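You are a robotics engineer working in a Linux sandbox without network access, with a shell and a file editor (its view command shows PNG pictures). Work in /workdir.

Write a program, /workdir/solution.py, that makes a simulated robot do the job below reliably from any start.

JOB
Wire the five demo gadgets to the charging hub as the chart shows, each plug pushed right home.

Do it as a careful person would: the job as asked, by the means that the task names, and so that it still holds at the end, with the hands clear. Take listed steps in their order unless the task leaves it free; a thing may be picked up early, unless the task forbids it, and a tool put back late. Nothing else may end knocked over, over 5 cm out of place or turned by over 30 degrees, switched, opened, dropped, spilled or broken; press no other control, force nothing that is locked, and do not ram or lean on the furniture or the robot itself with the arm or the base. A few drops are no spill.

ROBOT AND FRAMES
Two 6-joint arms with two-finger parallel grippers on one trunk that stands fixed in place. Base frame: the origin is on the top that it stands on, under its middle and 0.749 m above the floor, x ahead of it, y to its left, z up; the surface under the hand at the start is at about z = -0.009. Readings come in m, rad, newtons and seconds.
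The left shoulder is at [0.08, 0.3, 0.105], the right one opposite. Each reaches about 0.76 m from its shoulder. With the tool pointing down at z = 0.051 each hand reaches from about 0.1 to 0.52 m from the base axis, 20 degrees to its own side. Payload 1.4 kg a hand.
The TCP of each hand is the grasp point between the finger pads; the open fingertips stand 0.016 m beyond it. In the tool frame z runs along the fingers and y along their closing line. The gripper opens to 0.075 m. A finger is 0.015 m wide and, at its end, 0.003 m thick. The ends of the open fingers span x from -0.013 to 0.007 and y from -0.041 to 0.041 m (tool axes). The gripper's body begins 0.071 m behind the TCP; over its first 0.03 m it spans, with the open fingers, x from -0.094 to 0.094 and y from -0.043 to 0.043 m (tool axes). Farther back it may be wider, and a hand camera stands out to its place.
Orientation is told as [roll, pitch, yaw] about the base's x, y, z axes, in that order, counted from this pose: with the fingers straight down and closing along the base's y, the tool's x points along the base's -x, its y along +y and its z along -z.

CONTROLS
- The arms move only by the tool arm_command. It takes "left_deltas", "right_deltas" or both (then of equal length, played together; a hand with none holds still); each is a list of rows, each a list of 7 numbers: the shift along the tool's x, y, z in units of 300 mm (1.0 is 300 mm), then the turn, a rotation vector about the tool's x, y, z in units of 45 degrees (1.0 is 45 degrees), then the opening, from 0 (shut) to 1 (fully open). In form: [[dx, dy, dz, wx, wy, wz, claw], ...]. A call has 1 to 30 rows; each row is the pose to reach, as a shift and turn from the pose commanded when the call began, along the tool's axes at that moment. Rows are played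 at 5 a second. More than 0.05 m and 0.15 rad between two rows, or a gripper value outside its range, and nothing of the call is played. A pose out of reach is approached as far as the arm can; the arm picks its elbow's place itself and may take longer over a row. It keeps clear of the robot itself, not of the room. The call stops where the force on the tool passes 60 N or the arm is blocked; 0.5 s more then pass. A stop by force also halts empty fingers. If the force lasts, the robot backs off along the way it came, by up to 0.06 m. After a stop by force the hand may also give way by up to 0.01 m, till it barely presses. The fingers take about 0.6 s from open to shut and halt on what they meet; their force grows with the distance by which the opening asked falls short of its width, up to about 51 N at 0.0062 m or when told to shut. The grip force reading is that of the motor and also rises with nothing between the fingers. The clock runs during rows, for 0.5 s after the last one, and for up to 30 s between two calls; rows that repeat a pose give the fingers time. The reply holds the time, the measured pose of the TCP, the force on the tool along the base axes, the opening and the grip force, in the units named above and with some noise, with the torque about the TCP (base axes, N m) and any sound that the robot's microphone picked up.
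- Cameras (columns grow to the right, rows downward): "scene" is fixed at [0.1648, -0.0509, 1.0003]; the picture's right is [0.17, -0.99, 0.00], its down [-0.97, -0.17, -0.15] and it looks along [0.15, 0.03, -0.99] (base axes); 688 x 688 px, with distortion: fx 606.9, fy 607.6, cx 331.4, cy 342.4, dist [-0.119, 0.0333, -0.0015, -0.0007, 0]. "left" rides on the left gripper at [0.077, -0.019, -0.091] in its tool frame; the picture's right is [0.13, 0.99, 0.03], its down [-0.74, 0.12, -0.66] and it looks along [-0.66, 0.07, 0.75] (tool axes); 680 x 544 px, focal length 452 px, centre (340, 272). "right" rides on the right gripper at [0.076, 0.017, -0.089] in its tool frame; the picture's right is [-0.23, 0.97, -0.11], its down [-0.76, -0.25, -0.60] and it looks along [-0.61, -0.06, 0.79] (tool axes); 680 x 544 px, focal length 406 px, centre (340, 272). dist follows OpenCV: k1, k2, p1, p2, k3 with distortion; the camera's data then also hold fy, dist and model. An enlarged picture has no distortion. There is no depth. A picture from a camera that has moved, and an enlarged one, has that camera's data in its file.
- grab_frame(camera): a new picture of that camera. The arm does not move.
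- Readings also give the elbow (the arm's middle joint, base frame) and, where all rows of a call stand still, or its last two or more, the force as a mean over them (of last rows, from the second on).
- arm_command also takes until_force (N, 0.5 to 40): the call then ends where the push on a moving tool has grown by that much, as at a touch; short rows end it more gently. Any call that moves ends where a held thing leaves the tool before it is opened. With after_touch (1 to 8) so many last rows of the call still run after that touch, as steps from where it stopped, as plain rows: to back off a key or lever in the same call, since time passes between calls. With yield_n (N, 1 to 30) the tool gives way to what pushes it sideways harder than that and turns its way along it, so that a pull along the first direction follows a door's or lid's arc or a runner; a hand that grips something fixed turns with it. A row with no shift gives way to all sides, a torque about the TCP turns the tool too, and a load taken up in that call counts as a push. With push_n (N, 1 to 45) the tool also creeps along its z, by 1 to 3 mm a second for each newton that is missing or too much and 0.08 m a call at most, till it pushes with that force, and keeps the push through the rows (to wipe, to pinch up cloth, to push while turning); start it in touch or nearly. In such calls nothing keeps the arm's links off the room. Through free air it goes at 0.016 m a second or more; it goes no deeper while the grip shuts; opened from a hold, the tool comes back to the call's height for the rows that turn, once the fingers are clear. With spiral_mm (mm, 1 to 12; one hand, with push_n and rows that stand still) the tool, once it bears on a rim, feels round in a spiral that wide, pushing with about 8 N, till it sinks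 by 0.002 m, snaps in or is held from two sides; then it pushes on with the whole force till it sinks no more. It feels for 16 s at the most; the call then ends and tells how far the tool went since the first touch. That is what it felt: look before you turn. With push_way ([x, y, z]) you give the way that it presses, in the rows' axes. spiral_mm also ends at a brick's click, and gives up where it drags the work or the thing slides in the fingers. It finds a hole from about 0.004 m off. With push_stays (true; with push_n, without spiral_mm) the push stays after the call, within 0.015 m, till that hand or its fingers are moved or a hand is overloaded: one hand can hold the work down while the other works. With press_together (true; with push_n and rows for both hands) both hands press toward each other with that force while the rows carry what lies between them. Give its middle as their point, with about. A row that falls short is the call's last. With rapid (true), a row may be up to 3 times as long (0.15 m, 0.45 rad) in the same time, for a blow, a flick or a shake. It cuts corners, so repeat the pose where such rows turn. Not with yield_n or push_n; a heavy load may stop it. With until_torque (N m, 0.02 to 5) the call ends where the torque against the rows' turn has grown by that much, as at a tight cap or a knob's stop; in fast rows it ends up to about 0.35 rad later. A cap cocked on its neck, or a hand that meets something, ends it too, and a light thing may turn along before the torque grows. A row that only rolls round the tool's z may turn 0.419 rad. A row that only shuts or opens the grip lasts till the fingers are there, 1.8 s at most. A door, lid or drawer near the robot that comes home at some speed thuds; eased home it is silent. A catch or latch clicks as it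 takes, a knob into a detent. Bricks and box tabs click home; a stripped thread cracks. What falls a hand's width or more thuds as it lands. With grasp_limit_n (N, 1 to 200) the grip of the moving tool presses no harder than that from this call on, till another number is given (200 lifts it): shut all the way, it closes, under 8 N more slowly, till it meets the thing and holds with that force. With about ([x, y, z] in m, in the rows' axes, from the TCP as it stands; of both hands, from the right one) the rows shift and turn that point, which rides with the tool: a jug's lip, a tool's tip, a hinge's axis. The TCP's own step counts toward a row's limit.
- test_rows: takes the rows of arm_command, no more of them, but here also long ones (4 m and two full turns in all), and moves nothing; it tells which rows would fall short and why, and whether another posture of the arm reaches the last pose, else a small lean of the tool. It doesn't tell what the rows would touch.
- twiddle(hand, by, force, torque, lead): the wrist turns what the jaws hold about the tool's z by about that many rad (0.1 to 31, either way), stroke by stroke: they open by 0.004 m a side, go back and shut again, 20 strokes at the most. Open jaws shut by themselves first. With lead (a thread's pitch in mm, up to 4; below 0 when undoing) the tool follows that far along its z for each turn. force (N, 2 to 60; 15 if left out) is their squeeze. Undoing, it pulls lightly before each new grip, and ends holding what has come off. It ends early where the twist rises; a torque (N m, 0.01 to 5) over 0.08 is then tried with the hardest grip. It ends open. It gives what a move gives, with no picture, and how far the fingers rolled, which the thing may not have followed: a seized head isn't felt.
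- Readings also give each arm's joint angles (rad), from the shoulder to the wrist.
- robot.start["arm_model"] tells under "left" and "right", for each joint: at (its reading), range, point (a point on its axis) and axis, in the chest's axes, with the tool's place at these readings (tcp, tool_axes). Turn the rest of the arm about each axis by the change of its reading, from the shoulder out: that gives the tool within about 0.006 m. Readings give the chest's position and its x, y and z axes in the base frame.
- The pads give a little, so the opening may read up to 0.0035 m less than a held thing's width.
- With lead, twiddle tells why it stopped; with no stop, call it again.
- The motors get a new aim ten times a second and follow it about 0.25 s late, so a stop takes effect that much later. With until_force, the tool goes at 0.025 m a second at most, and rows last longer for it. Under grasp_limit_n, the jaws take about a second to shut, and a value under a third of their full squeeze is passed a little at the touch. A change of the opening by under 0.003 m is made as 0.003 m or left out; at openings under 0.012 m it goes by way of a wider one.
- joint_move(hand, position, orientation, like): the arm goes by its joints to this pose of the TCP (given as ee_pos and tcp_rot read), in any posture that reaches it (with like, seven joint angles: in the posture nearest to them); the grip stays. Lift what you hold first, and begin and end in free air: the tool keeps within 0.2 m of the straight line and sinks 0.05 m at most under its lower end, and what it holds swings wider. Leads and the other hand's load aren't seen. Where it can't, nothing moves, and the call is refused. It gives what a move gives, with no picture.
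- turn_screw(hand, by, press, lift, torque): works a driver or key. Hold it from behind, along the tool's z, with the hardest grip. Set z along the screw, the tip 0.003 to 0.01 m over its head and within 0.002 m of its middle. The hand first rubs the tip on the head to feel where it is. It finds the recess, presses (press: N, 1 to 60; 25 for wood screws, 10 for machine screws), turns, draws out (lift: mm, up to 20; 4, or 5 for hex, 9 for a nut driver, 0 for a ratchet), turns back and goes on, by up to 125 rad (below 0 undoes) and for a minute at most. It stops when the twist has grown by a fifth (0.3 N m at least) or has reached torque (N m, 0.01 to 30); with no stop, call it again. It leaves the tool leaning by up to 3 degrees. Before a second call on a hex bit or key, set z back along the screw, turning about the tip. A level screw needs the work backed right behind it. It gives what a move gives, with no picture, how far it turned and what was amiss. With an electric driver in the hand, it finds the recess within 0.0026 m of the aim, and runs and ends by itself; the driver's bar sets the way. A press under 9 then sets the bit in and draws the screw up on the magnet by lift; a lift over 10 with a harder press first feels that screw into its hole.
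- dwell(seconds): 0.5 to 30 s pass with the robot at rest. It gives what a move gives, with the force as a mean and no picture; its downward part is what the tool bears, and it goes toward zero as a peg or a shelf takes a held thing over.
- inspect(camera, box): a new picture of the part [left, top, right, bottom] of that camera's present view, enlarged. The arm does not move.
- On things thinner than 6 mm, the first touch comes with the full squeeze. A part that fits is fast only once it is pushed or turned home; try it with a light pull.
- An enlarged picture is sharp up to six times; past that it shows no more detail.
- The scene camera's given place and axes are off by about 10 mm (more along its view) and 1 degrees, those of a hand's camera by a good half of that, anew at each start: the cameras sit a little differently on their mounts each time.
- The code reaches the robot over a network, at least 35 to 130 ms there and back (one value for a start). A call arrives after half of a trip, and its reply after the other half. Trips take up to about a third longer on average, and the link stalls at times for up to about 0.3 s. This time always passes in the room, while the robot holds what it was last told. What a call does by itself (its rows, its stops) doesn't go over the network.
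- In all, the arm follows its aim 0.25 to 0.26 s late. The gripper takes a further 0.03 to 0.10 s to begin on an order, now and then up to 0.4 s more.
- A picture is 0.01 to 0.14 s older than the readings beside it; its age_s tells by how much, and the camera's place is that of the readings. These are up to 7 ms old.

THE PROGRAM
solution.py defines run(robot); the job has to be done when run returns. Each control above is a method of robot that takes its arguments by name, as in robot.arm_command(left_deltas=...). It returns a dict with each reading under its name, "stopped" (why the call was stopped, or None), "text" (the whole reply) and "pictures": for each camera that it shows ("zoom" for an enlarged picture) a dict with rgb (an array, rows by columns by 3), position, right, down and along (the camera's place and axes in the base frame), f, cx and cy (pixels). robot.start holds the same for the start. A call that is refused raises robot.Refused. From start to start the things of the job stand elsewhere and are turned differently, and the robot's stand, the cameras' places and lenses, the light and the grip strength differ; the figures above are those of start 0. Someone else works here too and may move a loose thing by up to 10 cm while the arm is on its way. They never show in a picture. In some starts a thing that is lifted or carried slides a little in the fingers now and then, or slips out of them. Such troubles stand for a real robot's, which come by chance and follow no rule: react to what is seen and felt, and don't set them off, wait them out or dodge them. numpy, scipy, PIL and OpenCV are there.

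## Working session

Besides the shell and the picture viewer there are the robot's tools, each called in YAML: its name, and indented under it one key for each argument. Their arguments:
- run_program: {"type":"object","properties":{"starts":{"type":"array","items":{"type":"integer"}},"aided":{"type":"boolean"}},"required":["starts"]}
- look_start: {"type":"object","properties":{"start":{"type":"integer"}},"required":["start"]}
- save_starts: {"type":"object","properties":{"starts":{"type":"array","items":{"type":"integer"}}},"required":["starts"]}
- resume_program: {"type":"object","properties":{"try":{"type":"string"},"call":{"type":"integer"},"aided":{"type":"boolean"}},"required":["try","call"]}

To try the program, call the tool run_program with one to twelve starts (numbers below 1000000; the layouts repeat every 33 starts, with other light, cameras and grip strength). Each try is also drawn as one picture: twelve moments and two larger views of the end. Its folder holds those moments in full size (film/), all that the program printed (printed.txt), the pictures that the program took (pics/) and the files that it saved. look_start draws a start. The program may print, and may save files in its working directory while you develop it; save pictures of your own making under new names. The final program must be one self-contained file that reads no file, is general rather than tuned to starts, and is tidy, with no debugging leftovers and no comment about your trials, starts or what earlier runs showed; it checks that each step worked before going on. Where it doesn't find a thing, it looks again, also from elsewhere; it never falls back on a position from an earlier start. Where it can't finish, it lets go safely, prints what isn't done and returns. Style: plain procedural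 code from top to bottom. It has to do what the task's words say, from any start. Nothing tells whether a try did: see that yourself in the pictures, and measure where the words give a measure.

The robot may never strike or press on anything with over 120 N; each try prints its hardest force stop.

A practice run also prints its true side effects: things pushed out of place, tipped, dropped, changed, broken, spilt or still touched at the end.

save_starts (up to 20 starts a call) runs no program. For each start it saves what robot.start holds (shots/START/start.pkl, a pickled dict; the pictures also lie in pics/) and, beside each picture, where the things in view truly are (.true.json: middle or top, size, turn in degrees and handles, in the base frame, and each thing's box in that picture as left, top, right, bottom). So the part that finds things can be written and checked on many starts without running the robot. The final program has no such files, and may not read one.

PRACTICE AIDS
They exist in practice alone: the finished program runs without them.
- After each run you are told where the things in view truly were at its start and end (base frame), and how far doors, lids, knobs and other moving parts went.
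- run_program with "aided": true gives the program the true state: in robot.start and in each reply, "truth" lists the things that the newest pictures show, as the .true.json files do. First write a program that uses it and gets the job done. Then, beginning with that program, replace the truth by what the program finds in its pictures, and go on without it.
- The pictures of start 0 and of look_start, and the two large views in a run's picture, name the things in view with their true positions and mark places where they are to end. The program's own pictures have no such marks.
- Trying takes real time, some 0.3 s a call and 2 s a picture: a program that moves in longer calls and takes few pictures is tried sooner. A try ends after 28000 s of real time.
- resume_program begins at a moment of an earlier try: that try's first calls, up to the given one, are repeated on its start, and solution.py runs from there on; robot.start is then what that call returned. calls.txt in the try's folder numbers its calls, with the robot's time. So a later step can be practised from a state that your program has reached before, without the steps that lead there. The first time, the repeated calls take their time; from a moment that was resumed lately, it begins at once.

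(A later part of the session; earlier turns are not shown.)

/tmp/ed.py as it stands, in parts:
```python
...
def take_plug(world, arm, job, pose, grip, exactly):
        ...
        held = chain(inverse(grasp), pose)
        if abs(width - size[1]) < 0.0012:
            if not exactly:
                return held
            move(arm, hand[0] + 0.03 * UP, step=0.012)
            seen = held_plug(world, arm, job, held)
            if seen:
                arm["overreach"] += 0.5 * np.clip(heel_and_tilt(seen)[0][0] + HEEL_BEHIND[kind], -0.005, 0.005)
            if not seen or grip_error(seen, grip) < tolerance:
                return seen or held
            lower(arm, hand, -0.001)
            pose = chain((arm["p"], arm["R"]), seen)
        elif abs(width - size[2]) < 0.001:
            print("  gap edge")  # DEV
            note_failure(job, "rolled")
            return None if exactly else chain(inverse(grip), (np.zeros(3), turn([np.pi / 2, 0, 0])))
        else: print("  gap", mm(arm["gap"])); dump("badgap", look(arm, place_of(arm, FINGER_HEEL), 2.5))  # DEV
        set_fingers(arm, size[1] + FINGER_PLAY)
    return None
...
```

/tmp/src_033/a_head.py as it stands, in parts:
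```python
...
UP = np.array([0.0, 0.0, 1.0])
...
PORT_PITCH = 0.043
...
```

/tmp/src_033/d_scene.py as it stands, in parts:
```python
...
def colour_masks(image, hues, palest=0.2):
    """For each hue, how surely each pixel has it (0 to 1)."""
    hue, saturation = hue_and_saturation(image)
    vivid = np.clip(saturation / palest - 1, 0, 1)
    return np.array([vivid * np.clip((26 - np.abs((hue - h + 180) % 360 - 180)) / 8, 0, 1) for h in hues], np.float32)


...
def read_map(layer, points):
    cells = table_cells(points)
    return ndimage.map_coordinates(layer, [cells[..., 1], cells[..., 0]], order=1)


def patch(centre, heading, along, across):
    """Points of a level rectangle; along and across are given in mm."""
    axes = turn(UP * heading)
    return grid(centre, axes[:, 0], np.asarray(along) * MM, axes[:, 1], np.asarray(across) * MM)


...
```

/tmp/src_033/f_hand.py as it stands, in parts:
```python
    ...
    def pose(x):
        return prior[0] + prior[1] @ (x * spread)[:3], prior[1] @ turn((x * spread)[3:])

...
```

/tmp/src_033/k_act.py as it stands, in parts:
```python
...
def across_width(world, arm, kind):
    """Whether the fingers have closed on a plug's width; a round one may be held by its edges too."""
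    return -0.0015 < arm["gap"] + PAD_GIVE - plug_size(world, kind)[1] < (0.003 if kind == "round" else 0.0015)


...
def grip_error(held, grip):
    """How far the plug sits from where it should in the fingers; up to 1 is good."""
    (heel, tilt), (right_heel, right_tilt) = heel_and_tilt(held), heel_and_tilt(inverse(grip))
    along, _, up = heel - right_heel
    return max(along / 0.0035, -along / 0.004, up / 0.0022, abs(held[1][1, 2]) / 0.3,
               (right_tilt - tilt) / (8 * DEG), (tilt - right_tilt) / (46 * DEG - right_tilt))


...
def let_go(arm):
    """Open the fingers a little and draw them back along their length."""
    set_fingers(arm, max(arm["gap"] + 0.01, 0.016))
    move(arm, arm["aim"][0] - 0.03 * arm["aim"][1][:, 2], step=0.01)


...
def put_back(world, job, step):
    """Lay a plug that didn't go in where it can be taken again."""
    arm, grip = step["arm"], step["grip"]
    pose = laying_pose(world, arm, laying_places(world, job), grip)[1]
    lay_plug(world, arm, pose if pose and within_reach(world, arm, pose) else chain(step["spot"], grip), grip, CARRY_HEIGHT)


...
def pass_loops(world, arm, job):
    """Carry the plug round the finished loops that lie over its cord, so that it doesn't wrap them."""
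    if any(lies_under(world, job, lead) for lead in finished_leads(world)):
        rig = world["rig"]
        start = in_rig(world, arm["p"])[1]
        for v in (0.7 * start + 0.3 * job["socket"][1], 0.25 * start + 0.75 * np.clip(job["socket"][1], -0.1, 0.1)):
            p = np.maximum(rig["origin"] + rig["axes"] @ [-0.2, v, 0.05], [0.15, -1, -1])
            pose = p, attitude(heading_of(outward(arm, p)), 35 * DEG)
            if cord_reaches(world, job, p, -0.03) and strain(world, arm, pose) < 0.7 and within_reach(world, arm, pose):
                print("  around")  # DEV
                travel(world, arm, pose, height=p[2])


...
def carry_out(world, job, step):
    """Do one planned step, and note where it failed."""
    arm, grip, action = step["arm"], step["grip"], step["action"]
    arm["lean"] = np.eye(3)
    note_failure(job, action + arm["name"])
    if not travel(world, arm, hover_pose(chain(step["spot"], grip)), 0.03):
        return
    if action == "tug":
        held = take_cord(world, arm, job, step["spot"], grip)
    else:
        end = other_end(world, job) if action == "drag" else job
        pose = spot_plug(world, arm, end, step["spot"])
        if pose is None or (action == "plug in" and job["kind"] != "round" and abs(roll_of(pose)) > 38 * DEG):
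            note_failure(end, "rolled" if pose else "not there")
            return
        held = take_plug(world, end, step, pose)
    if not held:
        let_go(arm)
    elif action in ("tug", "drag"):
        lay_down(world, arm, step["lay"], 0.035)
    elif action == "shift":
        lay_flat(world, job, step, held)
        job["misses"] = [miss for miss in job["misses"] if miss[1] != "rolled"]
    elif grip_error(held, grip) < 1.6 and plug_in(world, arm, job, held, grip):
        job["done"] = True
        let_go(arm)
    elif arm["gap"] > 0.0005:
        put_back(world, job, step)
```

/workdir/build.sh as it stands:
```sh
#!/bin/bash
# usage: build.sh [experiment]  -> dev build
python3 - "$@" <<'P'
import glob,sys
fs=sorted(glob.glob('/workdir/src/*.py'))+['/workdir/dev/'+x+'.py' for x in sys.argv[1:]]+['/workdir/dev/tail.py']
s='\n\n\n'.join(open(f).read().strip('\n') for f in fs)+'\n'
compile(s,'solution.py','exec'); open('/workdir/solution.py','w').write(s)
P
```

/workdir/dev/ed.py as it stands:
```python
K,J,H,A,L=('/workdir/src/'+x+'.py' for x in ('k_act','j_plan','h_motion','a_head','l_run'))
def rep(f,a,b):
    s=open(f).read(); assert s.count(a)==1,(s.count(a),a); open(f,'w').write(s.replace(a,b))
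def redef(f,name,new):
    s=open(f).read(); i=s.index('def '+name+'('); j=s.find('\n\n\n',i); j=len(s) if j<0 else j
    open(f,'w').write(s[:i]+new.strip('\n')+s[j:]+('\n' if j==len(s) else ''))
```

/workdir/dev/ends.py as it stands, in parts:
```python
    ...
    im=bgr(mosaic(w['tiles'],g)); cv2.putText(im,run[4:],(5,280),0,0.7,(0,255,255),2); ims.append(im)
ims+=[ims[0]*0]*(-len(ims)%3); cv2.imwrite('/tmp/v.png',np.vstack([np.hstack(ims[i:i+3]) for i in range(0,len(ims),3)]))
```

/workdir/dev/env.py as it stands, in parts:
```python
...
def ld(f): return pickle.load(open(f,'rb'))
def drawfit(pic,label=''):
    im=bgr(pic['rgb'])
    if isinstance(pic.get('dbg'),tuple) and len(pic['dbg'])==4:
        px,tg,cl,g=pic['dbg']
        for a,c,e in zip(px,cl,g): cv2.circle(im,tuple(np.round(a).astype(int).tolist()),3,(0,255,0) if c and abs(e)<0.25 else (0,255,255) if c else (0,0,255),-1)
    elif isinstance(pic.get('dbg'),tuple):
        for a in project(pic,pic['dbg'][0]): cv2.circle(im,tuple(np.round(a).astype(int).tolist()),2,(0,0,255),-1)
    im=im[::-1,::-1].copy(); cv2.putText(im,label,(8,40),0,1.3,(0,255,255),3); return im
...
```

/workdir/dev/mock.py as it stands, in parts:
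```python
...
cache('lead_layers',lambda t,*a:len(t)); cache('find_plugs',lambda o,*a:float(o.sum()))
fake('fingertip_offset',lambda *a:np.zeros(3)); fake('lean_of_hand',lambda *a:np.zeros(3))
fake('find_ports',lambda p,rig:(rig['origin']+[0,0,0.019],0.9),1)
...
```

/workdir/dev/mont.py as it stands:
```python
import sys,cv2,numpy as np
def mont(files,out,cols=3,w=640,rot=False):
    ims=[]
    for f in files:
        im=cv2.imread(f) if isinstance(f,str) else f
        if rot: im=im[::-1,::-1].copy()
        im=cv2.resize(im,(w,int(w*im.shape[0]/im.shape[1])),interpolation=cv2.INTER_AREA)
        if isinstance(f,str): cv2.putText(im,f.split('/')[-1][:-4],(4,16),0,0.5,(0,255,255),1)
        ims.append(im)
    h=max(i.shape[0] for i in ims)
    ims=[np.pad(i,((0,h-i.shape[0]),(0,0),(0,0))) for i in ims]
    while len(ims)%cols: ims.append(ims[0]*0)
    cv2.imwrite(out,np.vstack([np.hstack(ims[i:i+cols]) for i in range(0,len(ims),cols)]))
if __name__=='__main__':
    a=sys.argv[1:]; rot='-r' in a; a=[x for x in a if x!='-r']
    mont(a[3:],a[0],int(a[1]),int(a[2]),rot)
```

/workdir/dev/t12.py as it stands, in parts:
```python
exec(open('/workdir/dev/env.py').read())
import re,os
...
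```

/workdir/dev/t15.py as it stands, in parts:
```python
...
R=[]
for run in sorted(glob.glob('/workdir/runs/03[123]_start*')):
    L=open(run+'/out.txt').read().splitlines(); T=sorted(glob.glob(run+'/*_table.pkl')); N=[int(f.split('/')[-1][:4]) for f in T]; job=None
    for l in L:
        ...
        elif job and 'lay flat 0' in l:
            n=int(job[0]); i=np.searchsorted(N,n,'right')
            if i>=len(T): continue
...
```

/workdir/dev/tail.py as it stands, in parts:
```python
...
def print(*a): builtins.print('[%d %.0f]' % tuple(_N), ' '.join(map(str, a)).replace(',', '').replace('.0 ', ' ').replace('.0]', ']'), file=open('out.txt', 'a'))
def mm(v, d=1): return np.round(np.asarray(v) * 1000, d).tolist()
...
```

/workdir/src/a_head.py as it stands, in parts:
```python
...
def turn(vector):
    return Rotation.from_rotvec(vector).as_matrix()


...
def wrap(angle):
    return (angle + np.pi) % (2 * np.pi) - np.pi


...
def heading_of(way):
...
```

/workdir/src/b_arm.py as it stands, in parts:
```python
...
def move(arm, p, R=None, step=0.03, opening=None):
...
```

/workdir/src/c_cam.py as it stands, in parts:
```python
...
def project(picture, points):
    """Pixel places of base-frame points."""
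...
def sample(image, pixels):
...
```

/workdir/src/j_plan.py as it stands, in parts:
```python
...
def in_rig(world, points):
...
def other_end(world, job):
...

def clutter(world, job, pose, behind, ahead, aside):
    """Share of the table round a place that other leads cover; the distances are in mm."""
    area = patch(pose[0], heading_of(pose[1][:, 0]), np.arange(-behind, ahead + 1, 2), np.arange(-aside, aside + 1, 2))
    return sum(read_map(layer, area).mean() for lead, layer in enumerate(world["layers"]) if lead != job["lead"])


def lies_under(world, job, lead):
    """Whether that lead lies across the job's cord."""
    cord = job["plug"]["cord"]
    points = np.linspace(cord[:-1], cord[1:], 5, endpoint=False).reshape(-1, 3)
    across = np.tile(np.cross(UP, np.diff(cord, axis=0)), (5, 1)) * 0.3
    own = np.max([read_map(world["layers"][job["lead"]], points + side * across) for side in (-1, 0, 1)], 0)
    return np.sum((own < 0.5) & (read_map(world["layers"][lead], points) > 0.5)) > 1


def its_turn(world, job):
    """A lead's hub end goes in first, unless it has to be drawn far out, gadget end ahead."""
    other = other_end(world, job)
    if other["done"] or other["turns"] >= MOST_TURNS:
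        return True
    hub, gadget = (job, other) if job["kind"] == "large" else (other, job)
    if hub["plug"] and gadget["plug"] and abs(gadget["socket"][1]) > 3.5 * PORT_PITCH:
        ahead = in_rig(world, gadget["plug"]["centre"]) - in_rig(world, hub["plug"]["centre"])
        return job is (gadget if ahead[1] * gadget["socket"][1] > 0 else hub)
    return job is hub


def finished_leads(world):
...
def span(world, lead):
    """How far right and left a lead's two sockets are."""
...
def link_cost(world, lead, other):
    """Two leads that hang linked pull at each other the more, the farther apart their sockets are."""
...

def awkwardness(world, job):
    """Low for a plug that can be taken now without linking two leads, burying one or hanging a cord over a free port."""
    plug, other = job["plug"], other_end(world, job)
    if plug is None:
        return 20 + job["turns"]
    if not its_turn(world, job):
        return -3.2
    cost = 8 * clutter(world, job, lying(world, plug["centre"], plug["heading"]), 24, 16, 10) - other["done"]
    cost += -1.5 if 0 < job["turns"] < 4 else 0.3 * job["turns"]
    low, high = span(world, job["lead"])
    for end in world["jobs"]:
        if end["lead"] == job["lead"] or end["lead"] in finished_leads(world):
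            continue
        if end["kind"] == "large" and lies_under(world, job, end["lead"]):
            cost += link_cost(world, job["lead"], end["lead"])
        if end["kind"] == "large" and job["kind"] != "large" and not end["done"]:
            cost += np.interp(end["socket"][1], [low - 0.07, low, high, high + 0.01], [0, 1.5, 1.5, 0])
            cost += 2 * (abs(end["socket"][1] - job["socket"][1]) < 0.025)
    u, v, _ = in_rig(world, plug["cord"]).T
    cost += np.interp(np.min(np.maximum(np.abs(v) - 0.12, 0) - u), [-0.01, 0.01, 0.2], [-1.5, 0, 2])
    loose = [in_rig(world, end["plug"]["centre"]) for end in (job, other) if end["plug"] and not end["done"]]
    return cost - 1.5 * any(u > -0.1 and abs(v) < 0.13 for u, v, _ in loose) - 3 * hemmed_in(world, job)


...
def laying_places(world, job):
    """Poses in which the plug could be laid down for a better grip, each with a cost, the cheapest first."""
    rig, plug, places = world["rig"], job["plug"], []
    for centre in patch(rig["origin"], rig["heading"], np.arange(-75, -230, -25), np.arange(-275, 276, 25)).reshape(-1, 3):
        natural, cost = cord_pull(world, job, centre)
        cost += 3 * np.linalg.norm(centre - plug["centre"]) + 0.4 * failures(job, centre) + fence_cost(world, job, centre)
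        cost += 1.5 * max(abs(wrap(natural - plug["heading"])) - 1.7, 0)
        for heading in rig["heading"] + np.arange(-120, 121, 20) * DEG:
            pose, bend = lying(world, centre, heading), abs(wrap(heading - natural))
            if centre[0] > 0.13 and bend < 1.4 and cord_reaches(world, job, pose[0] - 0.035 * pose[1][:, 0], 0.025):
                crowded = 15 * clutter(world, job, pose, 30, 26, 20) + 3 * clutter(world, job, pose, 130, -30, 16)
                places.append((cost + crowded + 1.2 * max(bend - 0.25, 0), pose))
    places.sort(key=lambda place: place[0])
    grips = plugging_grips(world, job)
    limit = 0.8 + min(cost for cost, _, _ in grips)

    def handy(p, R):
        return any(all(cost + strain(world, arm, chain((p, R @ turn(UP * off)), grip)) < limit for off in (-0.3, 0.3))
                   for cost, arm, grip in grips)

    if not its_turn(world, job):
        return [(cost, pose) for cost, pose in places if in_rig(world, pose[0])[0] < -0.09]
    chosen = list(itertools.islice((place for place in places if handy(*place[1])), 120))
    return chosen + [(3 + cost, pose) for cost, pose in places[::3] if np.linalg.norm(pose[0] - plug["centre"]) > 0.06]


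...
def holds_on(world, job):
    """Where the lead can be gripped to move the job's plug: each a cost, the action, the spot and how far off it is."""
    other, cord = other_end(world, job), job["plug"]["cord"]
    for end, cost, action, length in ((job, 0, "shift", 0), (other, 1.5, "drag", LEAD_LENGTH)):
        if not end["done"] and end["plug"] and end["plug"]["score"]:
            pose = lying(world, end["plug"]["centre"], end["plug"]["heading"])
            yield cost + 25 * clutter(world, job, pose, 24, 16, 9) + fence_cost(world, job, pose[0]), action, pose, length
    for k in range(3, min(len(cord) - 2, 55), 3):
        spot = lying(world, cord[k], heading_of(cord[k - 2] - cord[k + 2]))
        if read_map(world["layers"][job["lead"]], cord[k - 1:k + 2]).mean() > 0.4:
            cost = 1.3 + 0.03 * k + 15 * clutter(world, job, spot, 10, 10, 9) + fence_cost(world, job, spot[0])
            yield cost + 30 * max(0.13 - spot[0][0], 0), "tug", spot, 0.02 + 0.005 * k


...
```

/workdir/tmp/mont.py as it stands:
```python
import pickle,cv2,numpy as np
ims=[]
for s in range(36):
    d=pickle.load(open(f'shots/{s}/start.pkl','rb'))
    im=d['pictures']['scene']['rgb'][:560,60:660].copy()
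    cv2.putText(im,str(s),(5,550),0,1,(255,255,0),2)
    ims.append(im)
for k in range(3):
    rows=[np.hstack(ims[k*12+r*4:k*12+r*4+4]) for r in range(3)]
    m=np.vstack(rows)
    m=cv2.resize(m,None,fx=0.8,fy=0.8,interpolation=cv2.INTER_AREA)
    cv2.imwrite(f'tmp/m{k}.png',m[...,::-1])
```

```bash
cd /workdir && sed -i 's/n=int(job\[0\]); i=/job=job[:3]+job[4:]; n=int(job[0]); i=/' dev/t15.py && python3 dev/t15.py
```

```text
free 0:1 0:25 0:-7 0:-39 1:1 1:-2 2:-1 2:1 3:-1 4:3 4:-13 4:56 5:-3 5:-1 5:5 7:3 7:-2 7:-3 7:-7 8:-8 8:0 8:-1 8:-8 8:-10 8:6 9:-7 9:3 9:-5 9:1 10:7 10:14 10:17 10:53 10:0 11:-12 11:-11 11:-11 11:-1 11:-1 12:-7 12:-4 12:-8 12:-7 12:-5 13:1 13:1 14:-3 14:-9 14:0 14:-6 15:0 15:2 16:-3 16:-12 16:4 18:0 19:-1 20:-14 20:1 20:-6 20:3 21:-1 21:46 21:0 21:1 21:-1 21:1 23:-25 25:-6 25:-13 25:-8 26:-3 26:-8 26:0 27:-2 28:-4 28:-14 29:-1 29:-15 29:-3 32:-3 35:58 35:15 40:9 43:-10 43:-6 44:-4 44:-4 50:5 54:-27 79:-13
[-0.0919  0.0362]
anchored 0:-10 0:5 0:1 1:-6 1:14 1:-5 1:-23 1:-29 2:19 2:29 2:-19 2:4 3:-3 3:22 3:21 4:-28 4:-32 6:5 6:21 7:35 7:20 7:5 8:-17 8:-24 9:-6 9:-99 9:-24 9:27 10:-13 11:3 11:24 11:-4 11:-11 12:-22 13:-46 13:-45 13:-2 14:13 15:-54 15:2 15:5 16:26 16:-6 16:-2 16:-16 16:-18 16:-44 16:-44 17:-42 19:-21 19:-7 20:33 26:0 27:59 27:-3 30:2 32:65 37:-82
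[ 0.0292 -0.4667]
033_start3 [330.0, 14.0, -0.0] [('yr', ('l', 0.0)), ('rs', ('l', 0.0)), ('gr', ('l', 0.0), ('r', 0.0)), ('bs', ('l', 0.0), ('r', 0.0)), ('ps', ('r', 0.0))]
    False    False
033_start15 [410.0, -62.0, 1.0] [('yr', ('l', 0.0), ('r', 0.7)), ('rs', ('l', 0.0)), ('gr', ('r', 0.0)), ('bs', ('l', 0.0), ('r', 0.0)), ('ps', ('r', 0.0))]
    False    False
033_start9 [378.0, 69.0, 7.0] [('yr', ('l', 0.0)), ('rs', ('l', 0.0)), ('gr', ('l', 0.0), ('r', 0.0)), ('bs', ('l', 0.0), ('r', 0.0)), ('ps', ('r', 0.0))]
    False    [66.0, 55.0, 0.0, 33.0, 68.0, 127.0, 53.0]
032_start27 [311.0, 14.0, -2.0] [('yr', ('l', 0.0), ('r', 0.4)), ('rs', ('l', 0.0)), ('gr', ('l', 0.0), ('r', 0.0)), ('bs', ('l', 0.0), ('r', 0.0)), ('ps', ('r', 0.0))]
    False    False
```

```bash
cd /workdir && cat > dev/t16.py <<'E'
exec(open('/workdir/dev/env.py').read())
R=[]
for run in sorted(glob.glob('/workdir/runs/03[123]_start*')):
    T=sorted(glob.glob(run+'/*_table.pkl'))
    if not T: continue
    hues=ld(T[0])['hues']; last=''
    for f in sorted(glob.glob(run+'/*.pkl')):
        if f.endswith('held.pkl') and last.endswith('refit.pkl'):
            pic,hue,size,start=ld(f); o=[h for h in hues if h!=hue]
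            masks=colour_masks(pic['rgb'],o)
            best=0
            for side in(-1,1):
                edge=np.linspace([0.006,side*(pic['gap']/2+0.002),0.006],[0.006,side*(pic['gap']/2+0.003),-0.03],73)
                px=project(pic,pic['p']+edge@pic['R'].T)
                best=max(best,max(sample(m,px[None]).sum()*0.5 for m in masks))
            R.append((best,f))
        last=f
R.sort(reverse=True); print(len(R),[round(float(x[0])) for x in R[:40]])
ims=[]
for b,f in R[:24]:
    im=drawfit({'rgb':ld(f)[0]['rgb']},f[15:-9].replace('start','')+' %.0f'%b); ims.append(cv2.resize(im,(250,200),interpolation=cv2.INTER_AREA))
cv2.imwrite('/tmp/v.png',np.vstack([np.hstack(ims[i:i+6]) for i in range(0,24,6)]))
E
python3 dev/t16.py
```

```text
324 [19, 15, 6, 6, 5, 4, 2, 2, 1, 0, 0, 0, 0, 0, 0, 0, 0, 0, 0, 0, 0, 0, 0, 0, 0, 0, 0, 0, 0, 0, 0, 0, 0, 0, 0, 0, 0, 0, 0, 0]
```

View /tmp/v.png

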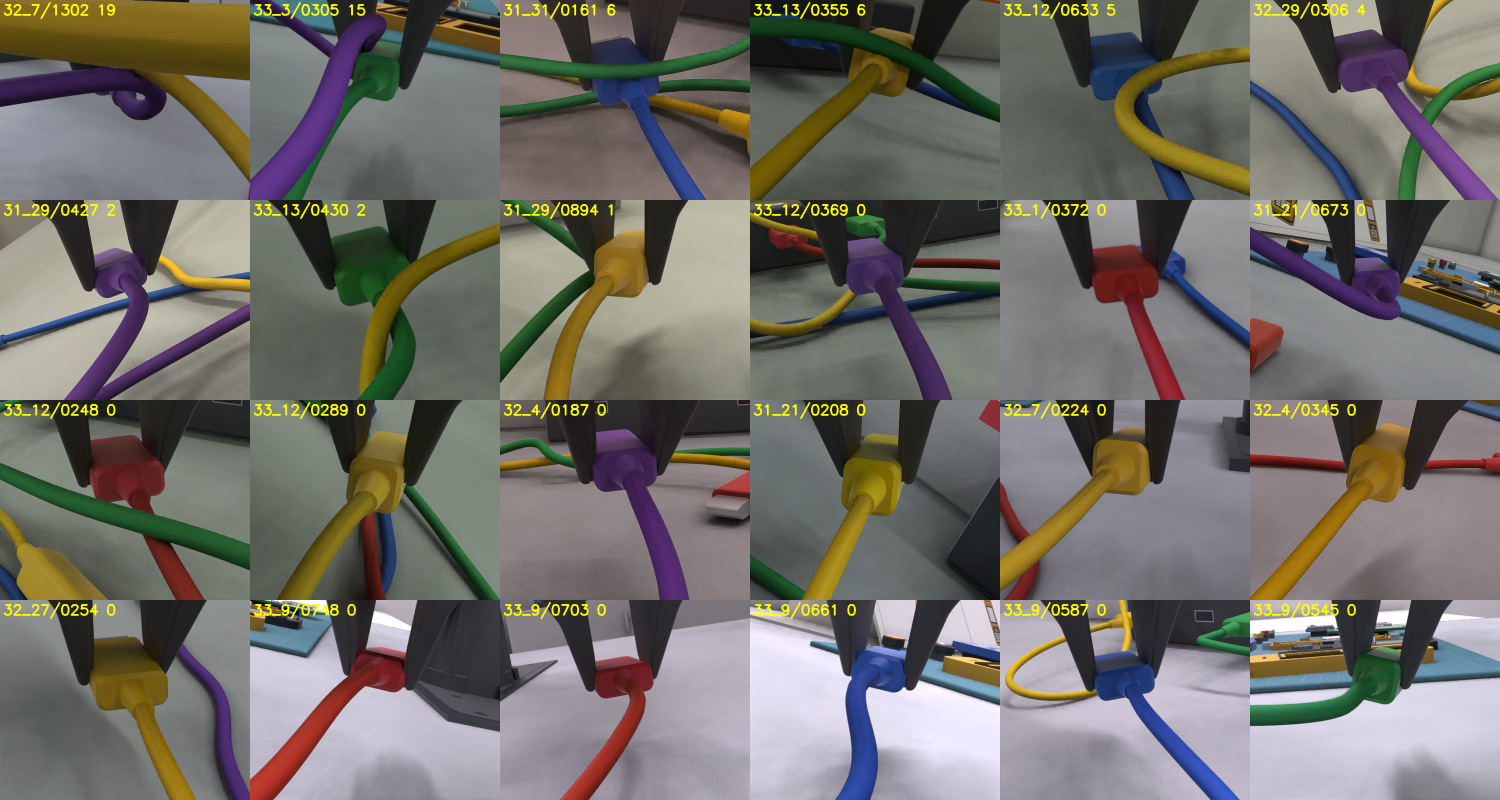

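```bash
cd /workdir && python3 - <<'E'
exec(open('/workdir/dev/ed.py').read())
redef(J,'clutter','''
def clutter(world, job, pose, behind, ahead, aside):
    """Share of the table round a place that other leads cover, finished ones twice; the distances are in mm."""
    area = patch(pose[0], heading_of(pose[1][:, 0]), np.arange(-behind, ahead + 1, 2), np.arange(-aside, aside + 1, 2))
    leads = [*range(len(world["layers"])), *finished_leads(world)]
    return sum(read_map(world["layers"][lead], area).mean() for lead in leads if lead != job["lead"])
''')
rep(J,'''def lies_under(world, job, lead):
    """Whether that lead lies across the job's cord."""
    cord = job["plug"]["cord"]
''','''def lies_under(world, job, lead, first=0):
    """Whether that lead lies across the job's cord, from this point of the cord on."""
    cord = job["plug"]["cord"][first:]
''')
rep(J,'''def awkwardness(''','''def burying_cost(world, job):
    """The cost of beginning a lead whose loop would come to lie on other plugs at the side of the hub."""
    outer = max(span(world, job["lead"]), key=abs)
    if abs(outer) < FAR_ASIDE or other_end(world, job)["done"]:
        return 0
    loose = [in_rig(world, end["plug"]["centre"]) for end in world["jobs"]
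             if end["lead"] != job["lead"] and end["plug"] and not end["done"]]
    return (0, 2.5, 3.5)[min(sum(u > -0.15 and v * np.sign(outer) > 0.1 for u, v, _ in loose), 2)]


def awkwardness(''')
rep(J,'''    cost += -1.5 if 0 < job["turns"] < 4 else 0.3 * job["turns"]''','''    cost += burying_cost(world, job) + (-1.5 if 0 < job["turns"] < 4 else 0.3 * job["turns"])''')
rep(J,'> 3.5 * PORT_PITCH:','> FAR_ASIDE:')
rep(A,'LABEL =','FAR_ASIDE = 3.5 * PORT_PITCH\nLABEL =')
rep(J,'''                places.append((cost + crowded + 1.2 * max(bend - 0.25, 0), pose))''',
'''                places.append((cost + crowded + max(1.2 * (bend - 0.25) if anchored else 0.7 * (bend - 0.45), 0), pose))''')
rep(J,'''    rig, plug, places = world["rig"], job["plug"], []
''','''    rig, plug, anchored, places = world["rig"], job["plug"], other_end(world, job)["done"], []
''')
rep(J,'''    chosen = list(itertools.islice((place for place in places if handy(*place[1])), 120))
''','''    chosen = []
    for cost, (p, R) in itertools.islice((place for place in places if handy(*place[1])), 120):
        # A cord that is fast at its other end turns the plug part of the way back.
        further = np.clip(0.7 * wrap(heading_of(R[:, 0]) - plug["heading"]), -0.6, 0.6) * anchored
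        chosen.append((cost, (p, turn(UP * further) @ R)))
''')
rep(J,'''            yield cost + 30 * max(0.13''','''            cost += 1.5 * sum(lies_under(world, job, lead, k) for lead in finished_leads(world))
            yield cost + 30 * max(0.13''')
rep(K,'''    if any(lies_under(world, job, lead) for lead in finished_leads(world)):''',
'''    if any(lies_under(world, job, lead) and link_cost(world, job["lead"], lead) > 1 for lead in finished_leads(world)):''')
rep(K,'''            if not seen or grip_error(seen, grip) < tolerance:
                return seen or held
''','''            if not seen or grip_error(seen, grip) < tolerance:
                return (seen or held) if across_width(world, arm, kind) else None
''')
rep(K,'''    elif arm["gap"] > 0.0005:
        put_back(world, job, step)''','''    elif arm["gap"] > 0.005:
        put_back(world, job, step)
    elif arm["gap"] > 0.0005:
        move(arm, arm["p"] - world["rig"]["axes"][:, 0] * max(in_rig(world, arm["p"])[0] + 0.1, 0), step=0.02)
        let_go(arm)''')
E
python3 dev/t4.py 033_start3 189 289 033_start15 50 255 033_start12 323 033_start9 342 033_start13 569 033_start16 291 033_start19 51 032_start7 295 ; python3 dev/t4.py 033_start3 189 289 033_start15 255 032_start7 295 >/dev/null
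```

```text
3 189 yl 4.7<gb rl 5.3< gr 3.3<b bl 3.9<yg ps 5.0< => g ('plug in', 'left', 0.0, 0.0) 0.2
3 289 yl 4.7<gb rl 5.3< gr 1.4<bp bl 3.9<yg => g ('plug in', 'left', 4.93, 0.0) 1.3
15 50 yl 3.6<g rl 5.5< gl -2.7< bl 1.3< pl -3.2< ps -1.1< => p ('drag', 'right', 3.81, 12.0) 0.8
15 255 yl 1.3< rl 3.1<y gr 0.1<p bl 1.7< => g ('tug', 'right', 4.27, 0.0) 0.7
12 323 rs 2.2<yg gr 2.6< bl 3.6<yrg ps 5.5< => r ('plug in', 'left', 2.54, 0.0) 0.2
9 342 rl 5.0< gr 3.3<p bl 2.8<ygp ps 4.2<g => b ('shift', 'left', 1.79, 12.0) 1.8
13 569 rl 4.5< gr 1.0<yb ps 1.0<b => p ('shift', 'right', 1.21, 0.0) 1.1
16 291 yr 0.9<gb rl 4.2< gr 2.6<b ps 4.4< => y ('plug in', 'right', 0.16, 0.0) 0.2
19 51 yl -0.8< rl 5.5< gl -3.0< bl 1.5< ps -0.1<g => g ('shift', 'left', 1.99, -21.0) 1.3
7 295 rl 4.5< gr 2.6< bl 2.2<yp ps 4.6<yg => b ('shift', 'left', 1.51, 0.0) 1.3
```

View /tmp/v.png

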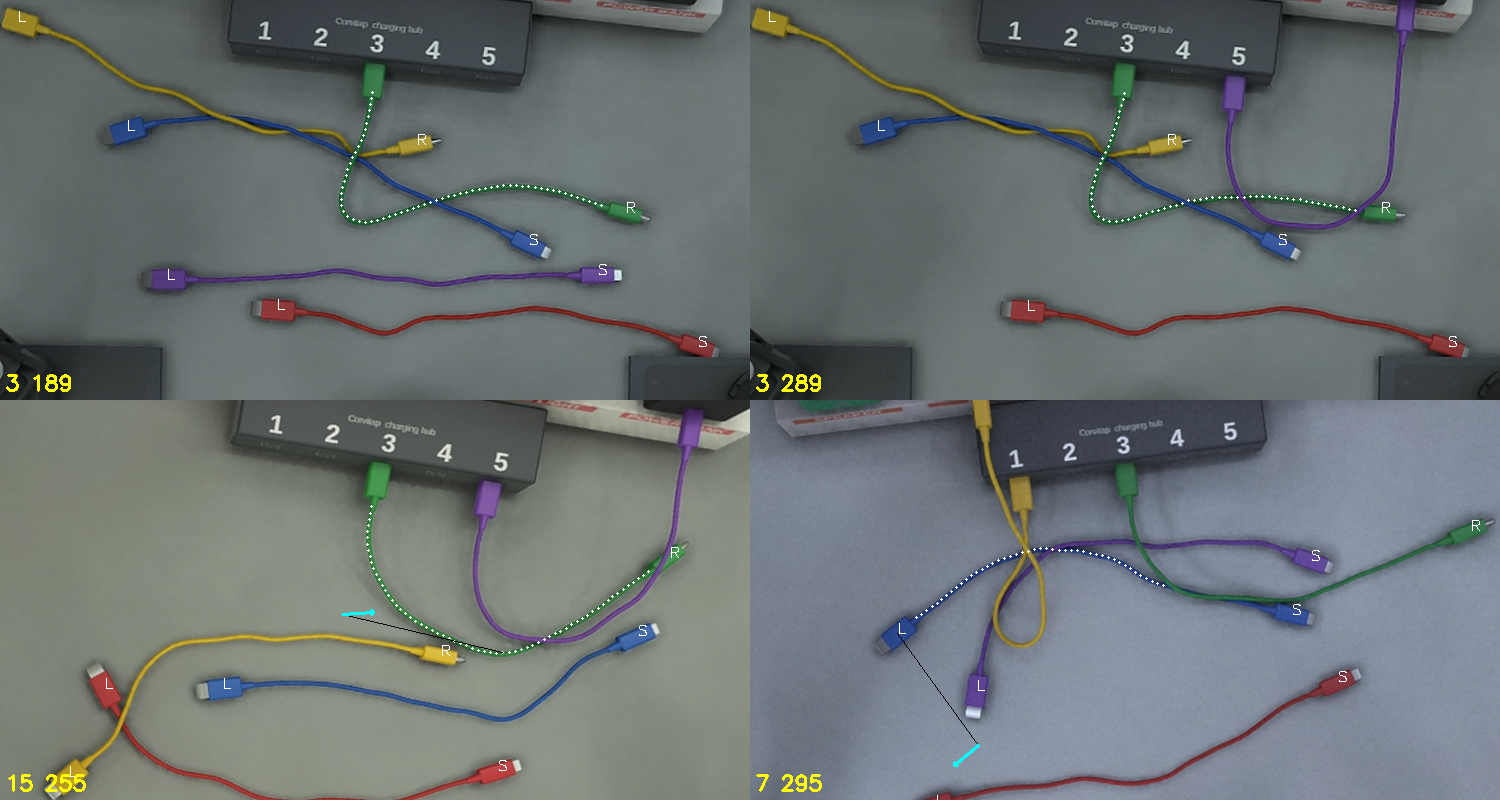

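```bash
cd /workdir && ./build.sh && sed -i "s/^fake('fingertip_offset'/fake('joint_errors',lambda *a:(np.array([[1,-2,0,2,4,3,-4]]*2)*0.0175,(np.zeros(3),np.eye(3))),1); fake('fingertip_offset'/" dev/mock.py && timeout 550 python3 dev/mock.py | tail -5; grep -c -E "refused|Trace" /tmp/mock/out.txt; rm -rf /tmp/src_035; cp -r src /tmp/src_035
```

```text
      1 Not 1.
      2 Not 3.
      2 Not 5.
     82 RESULT False
      7 RESULT True
0
```

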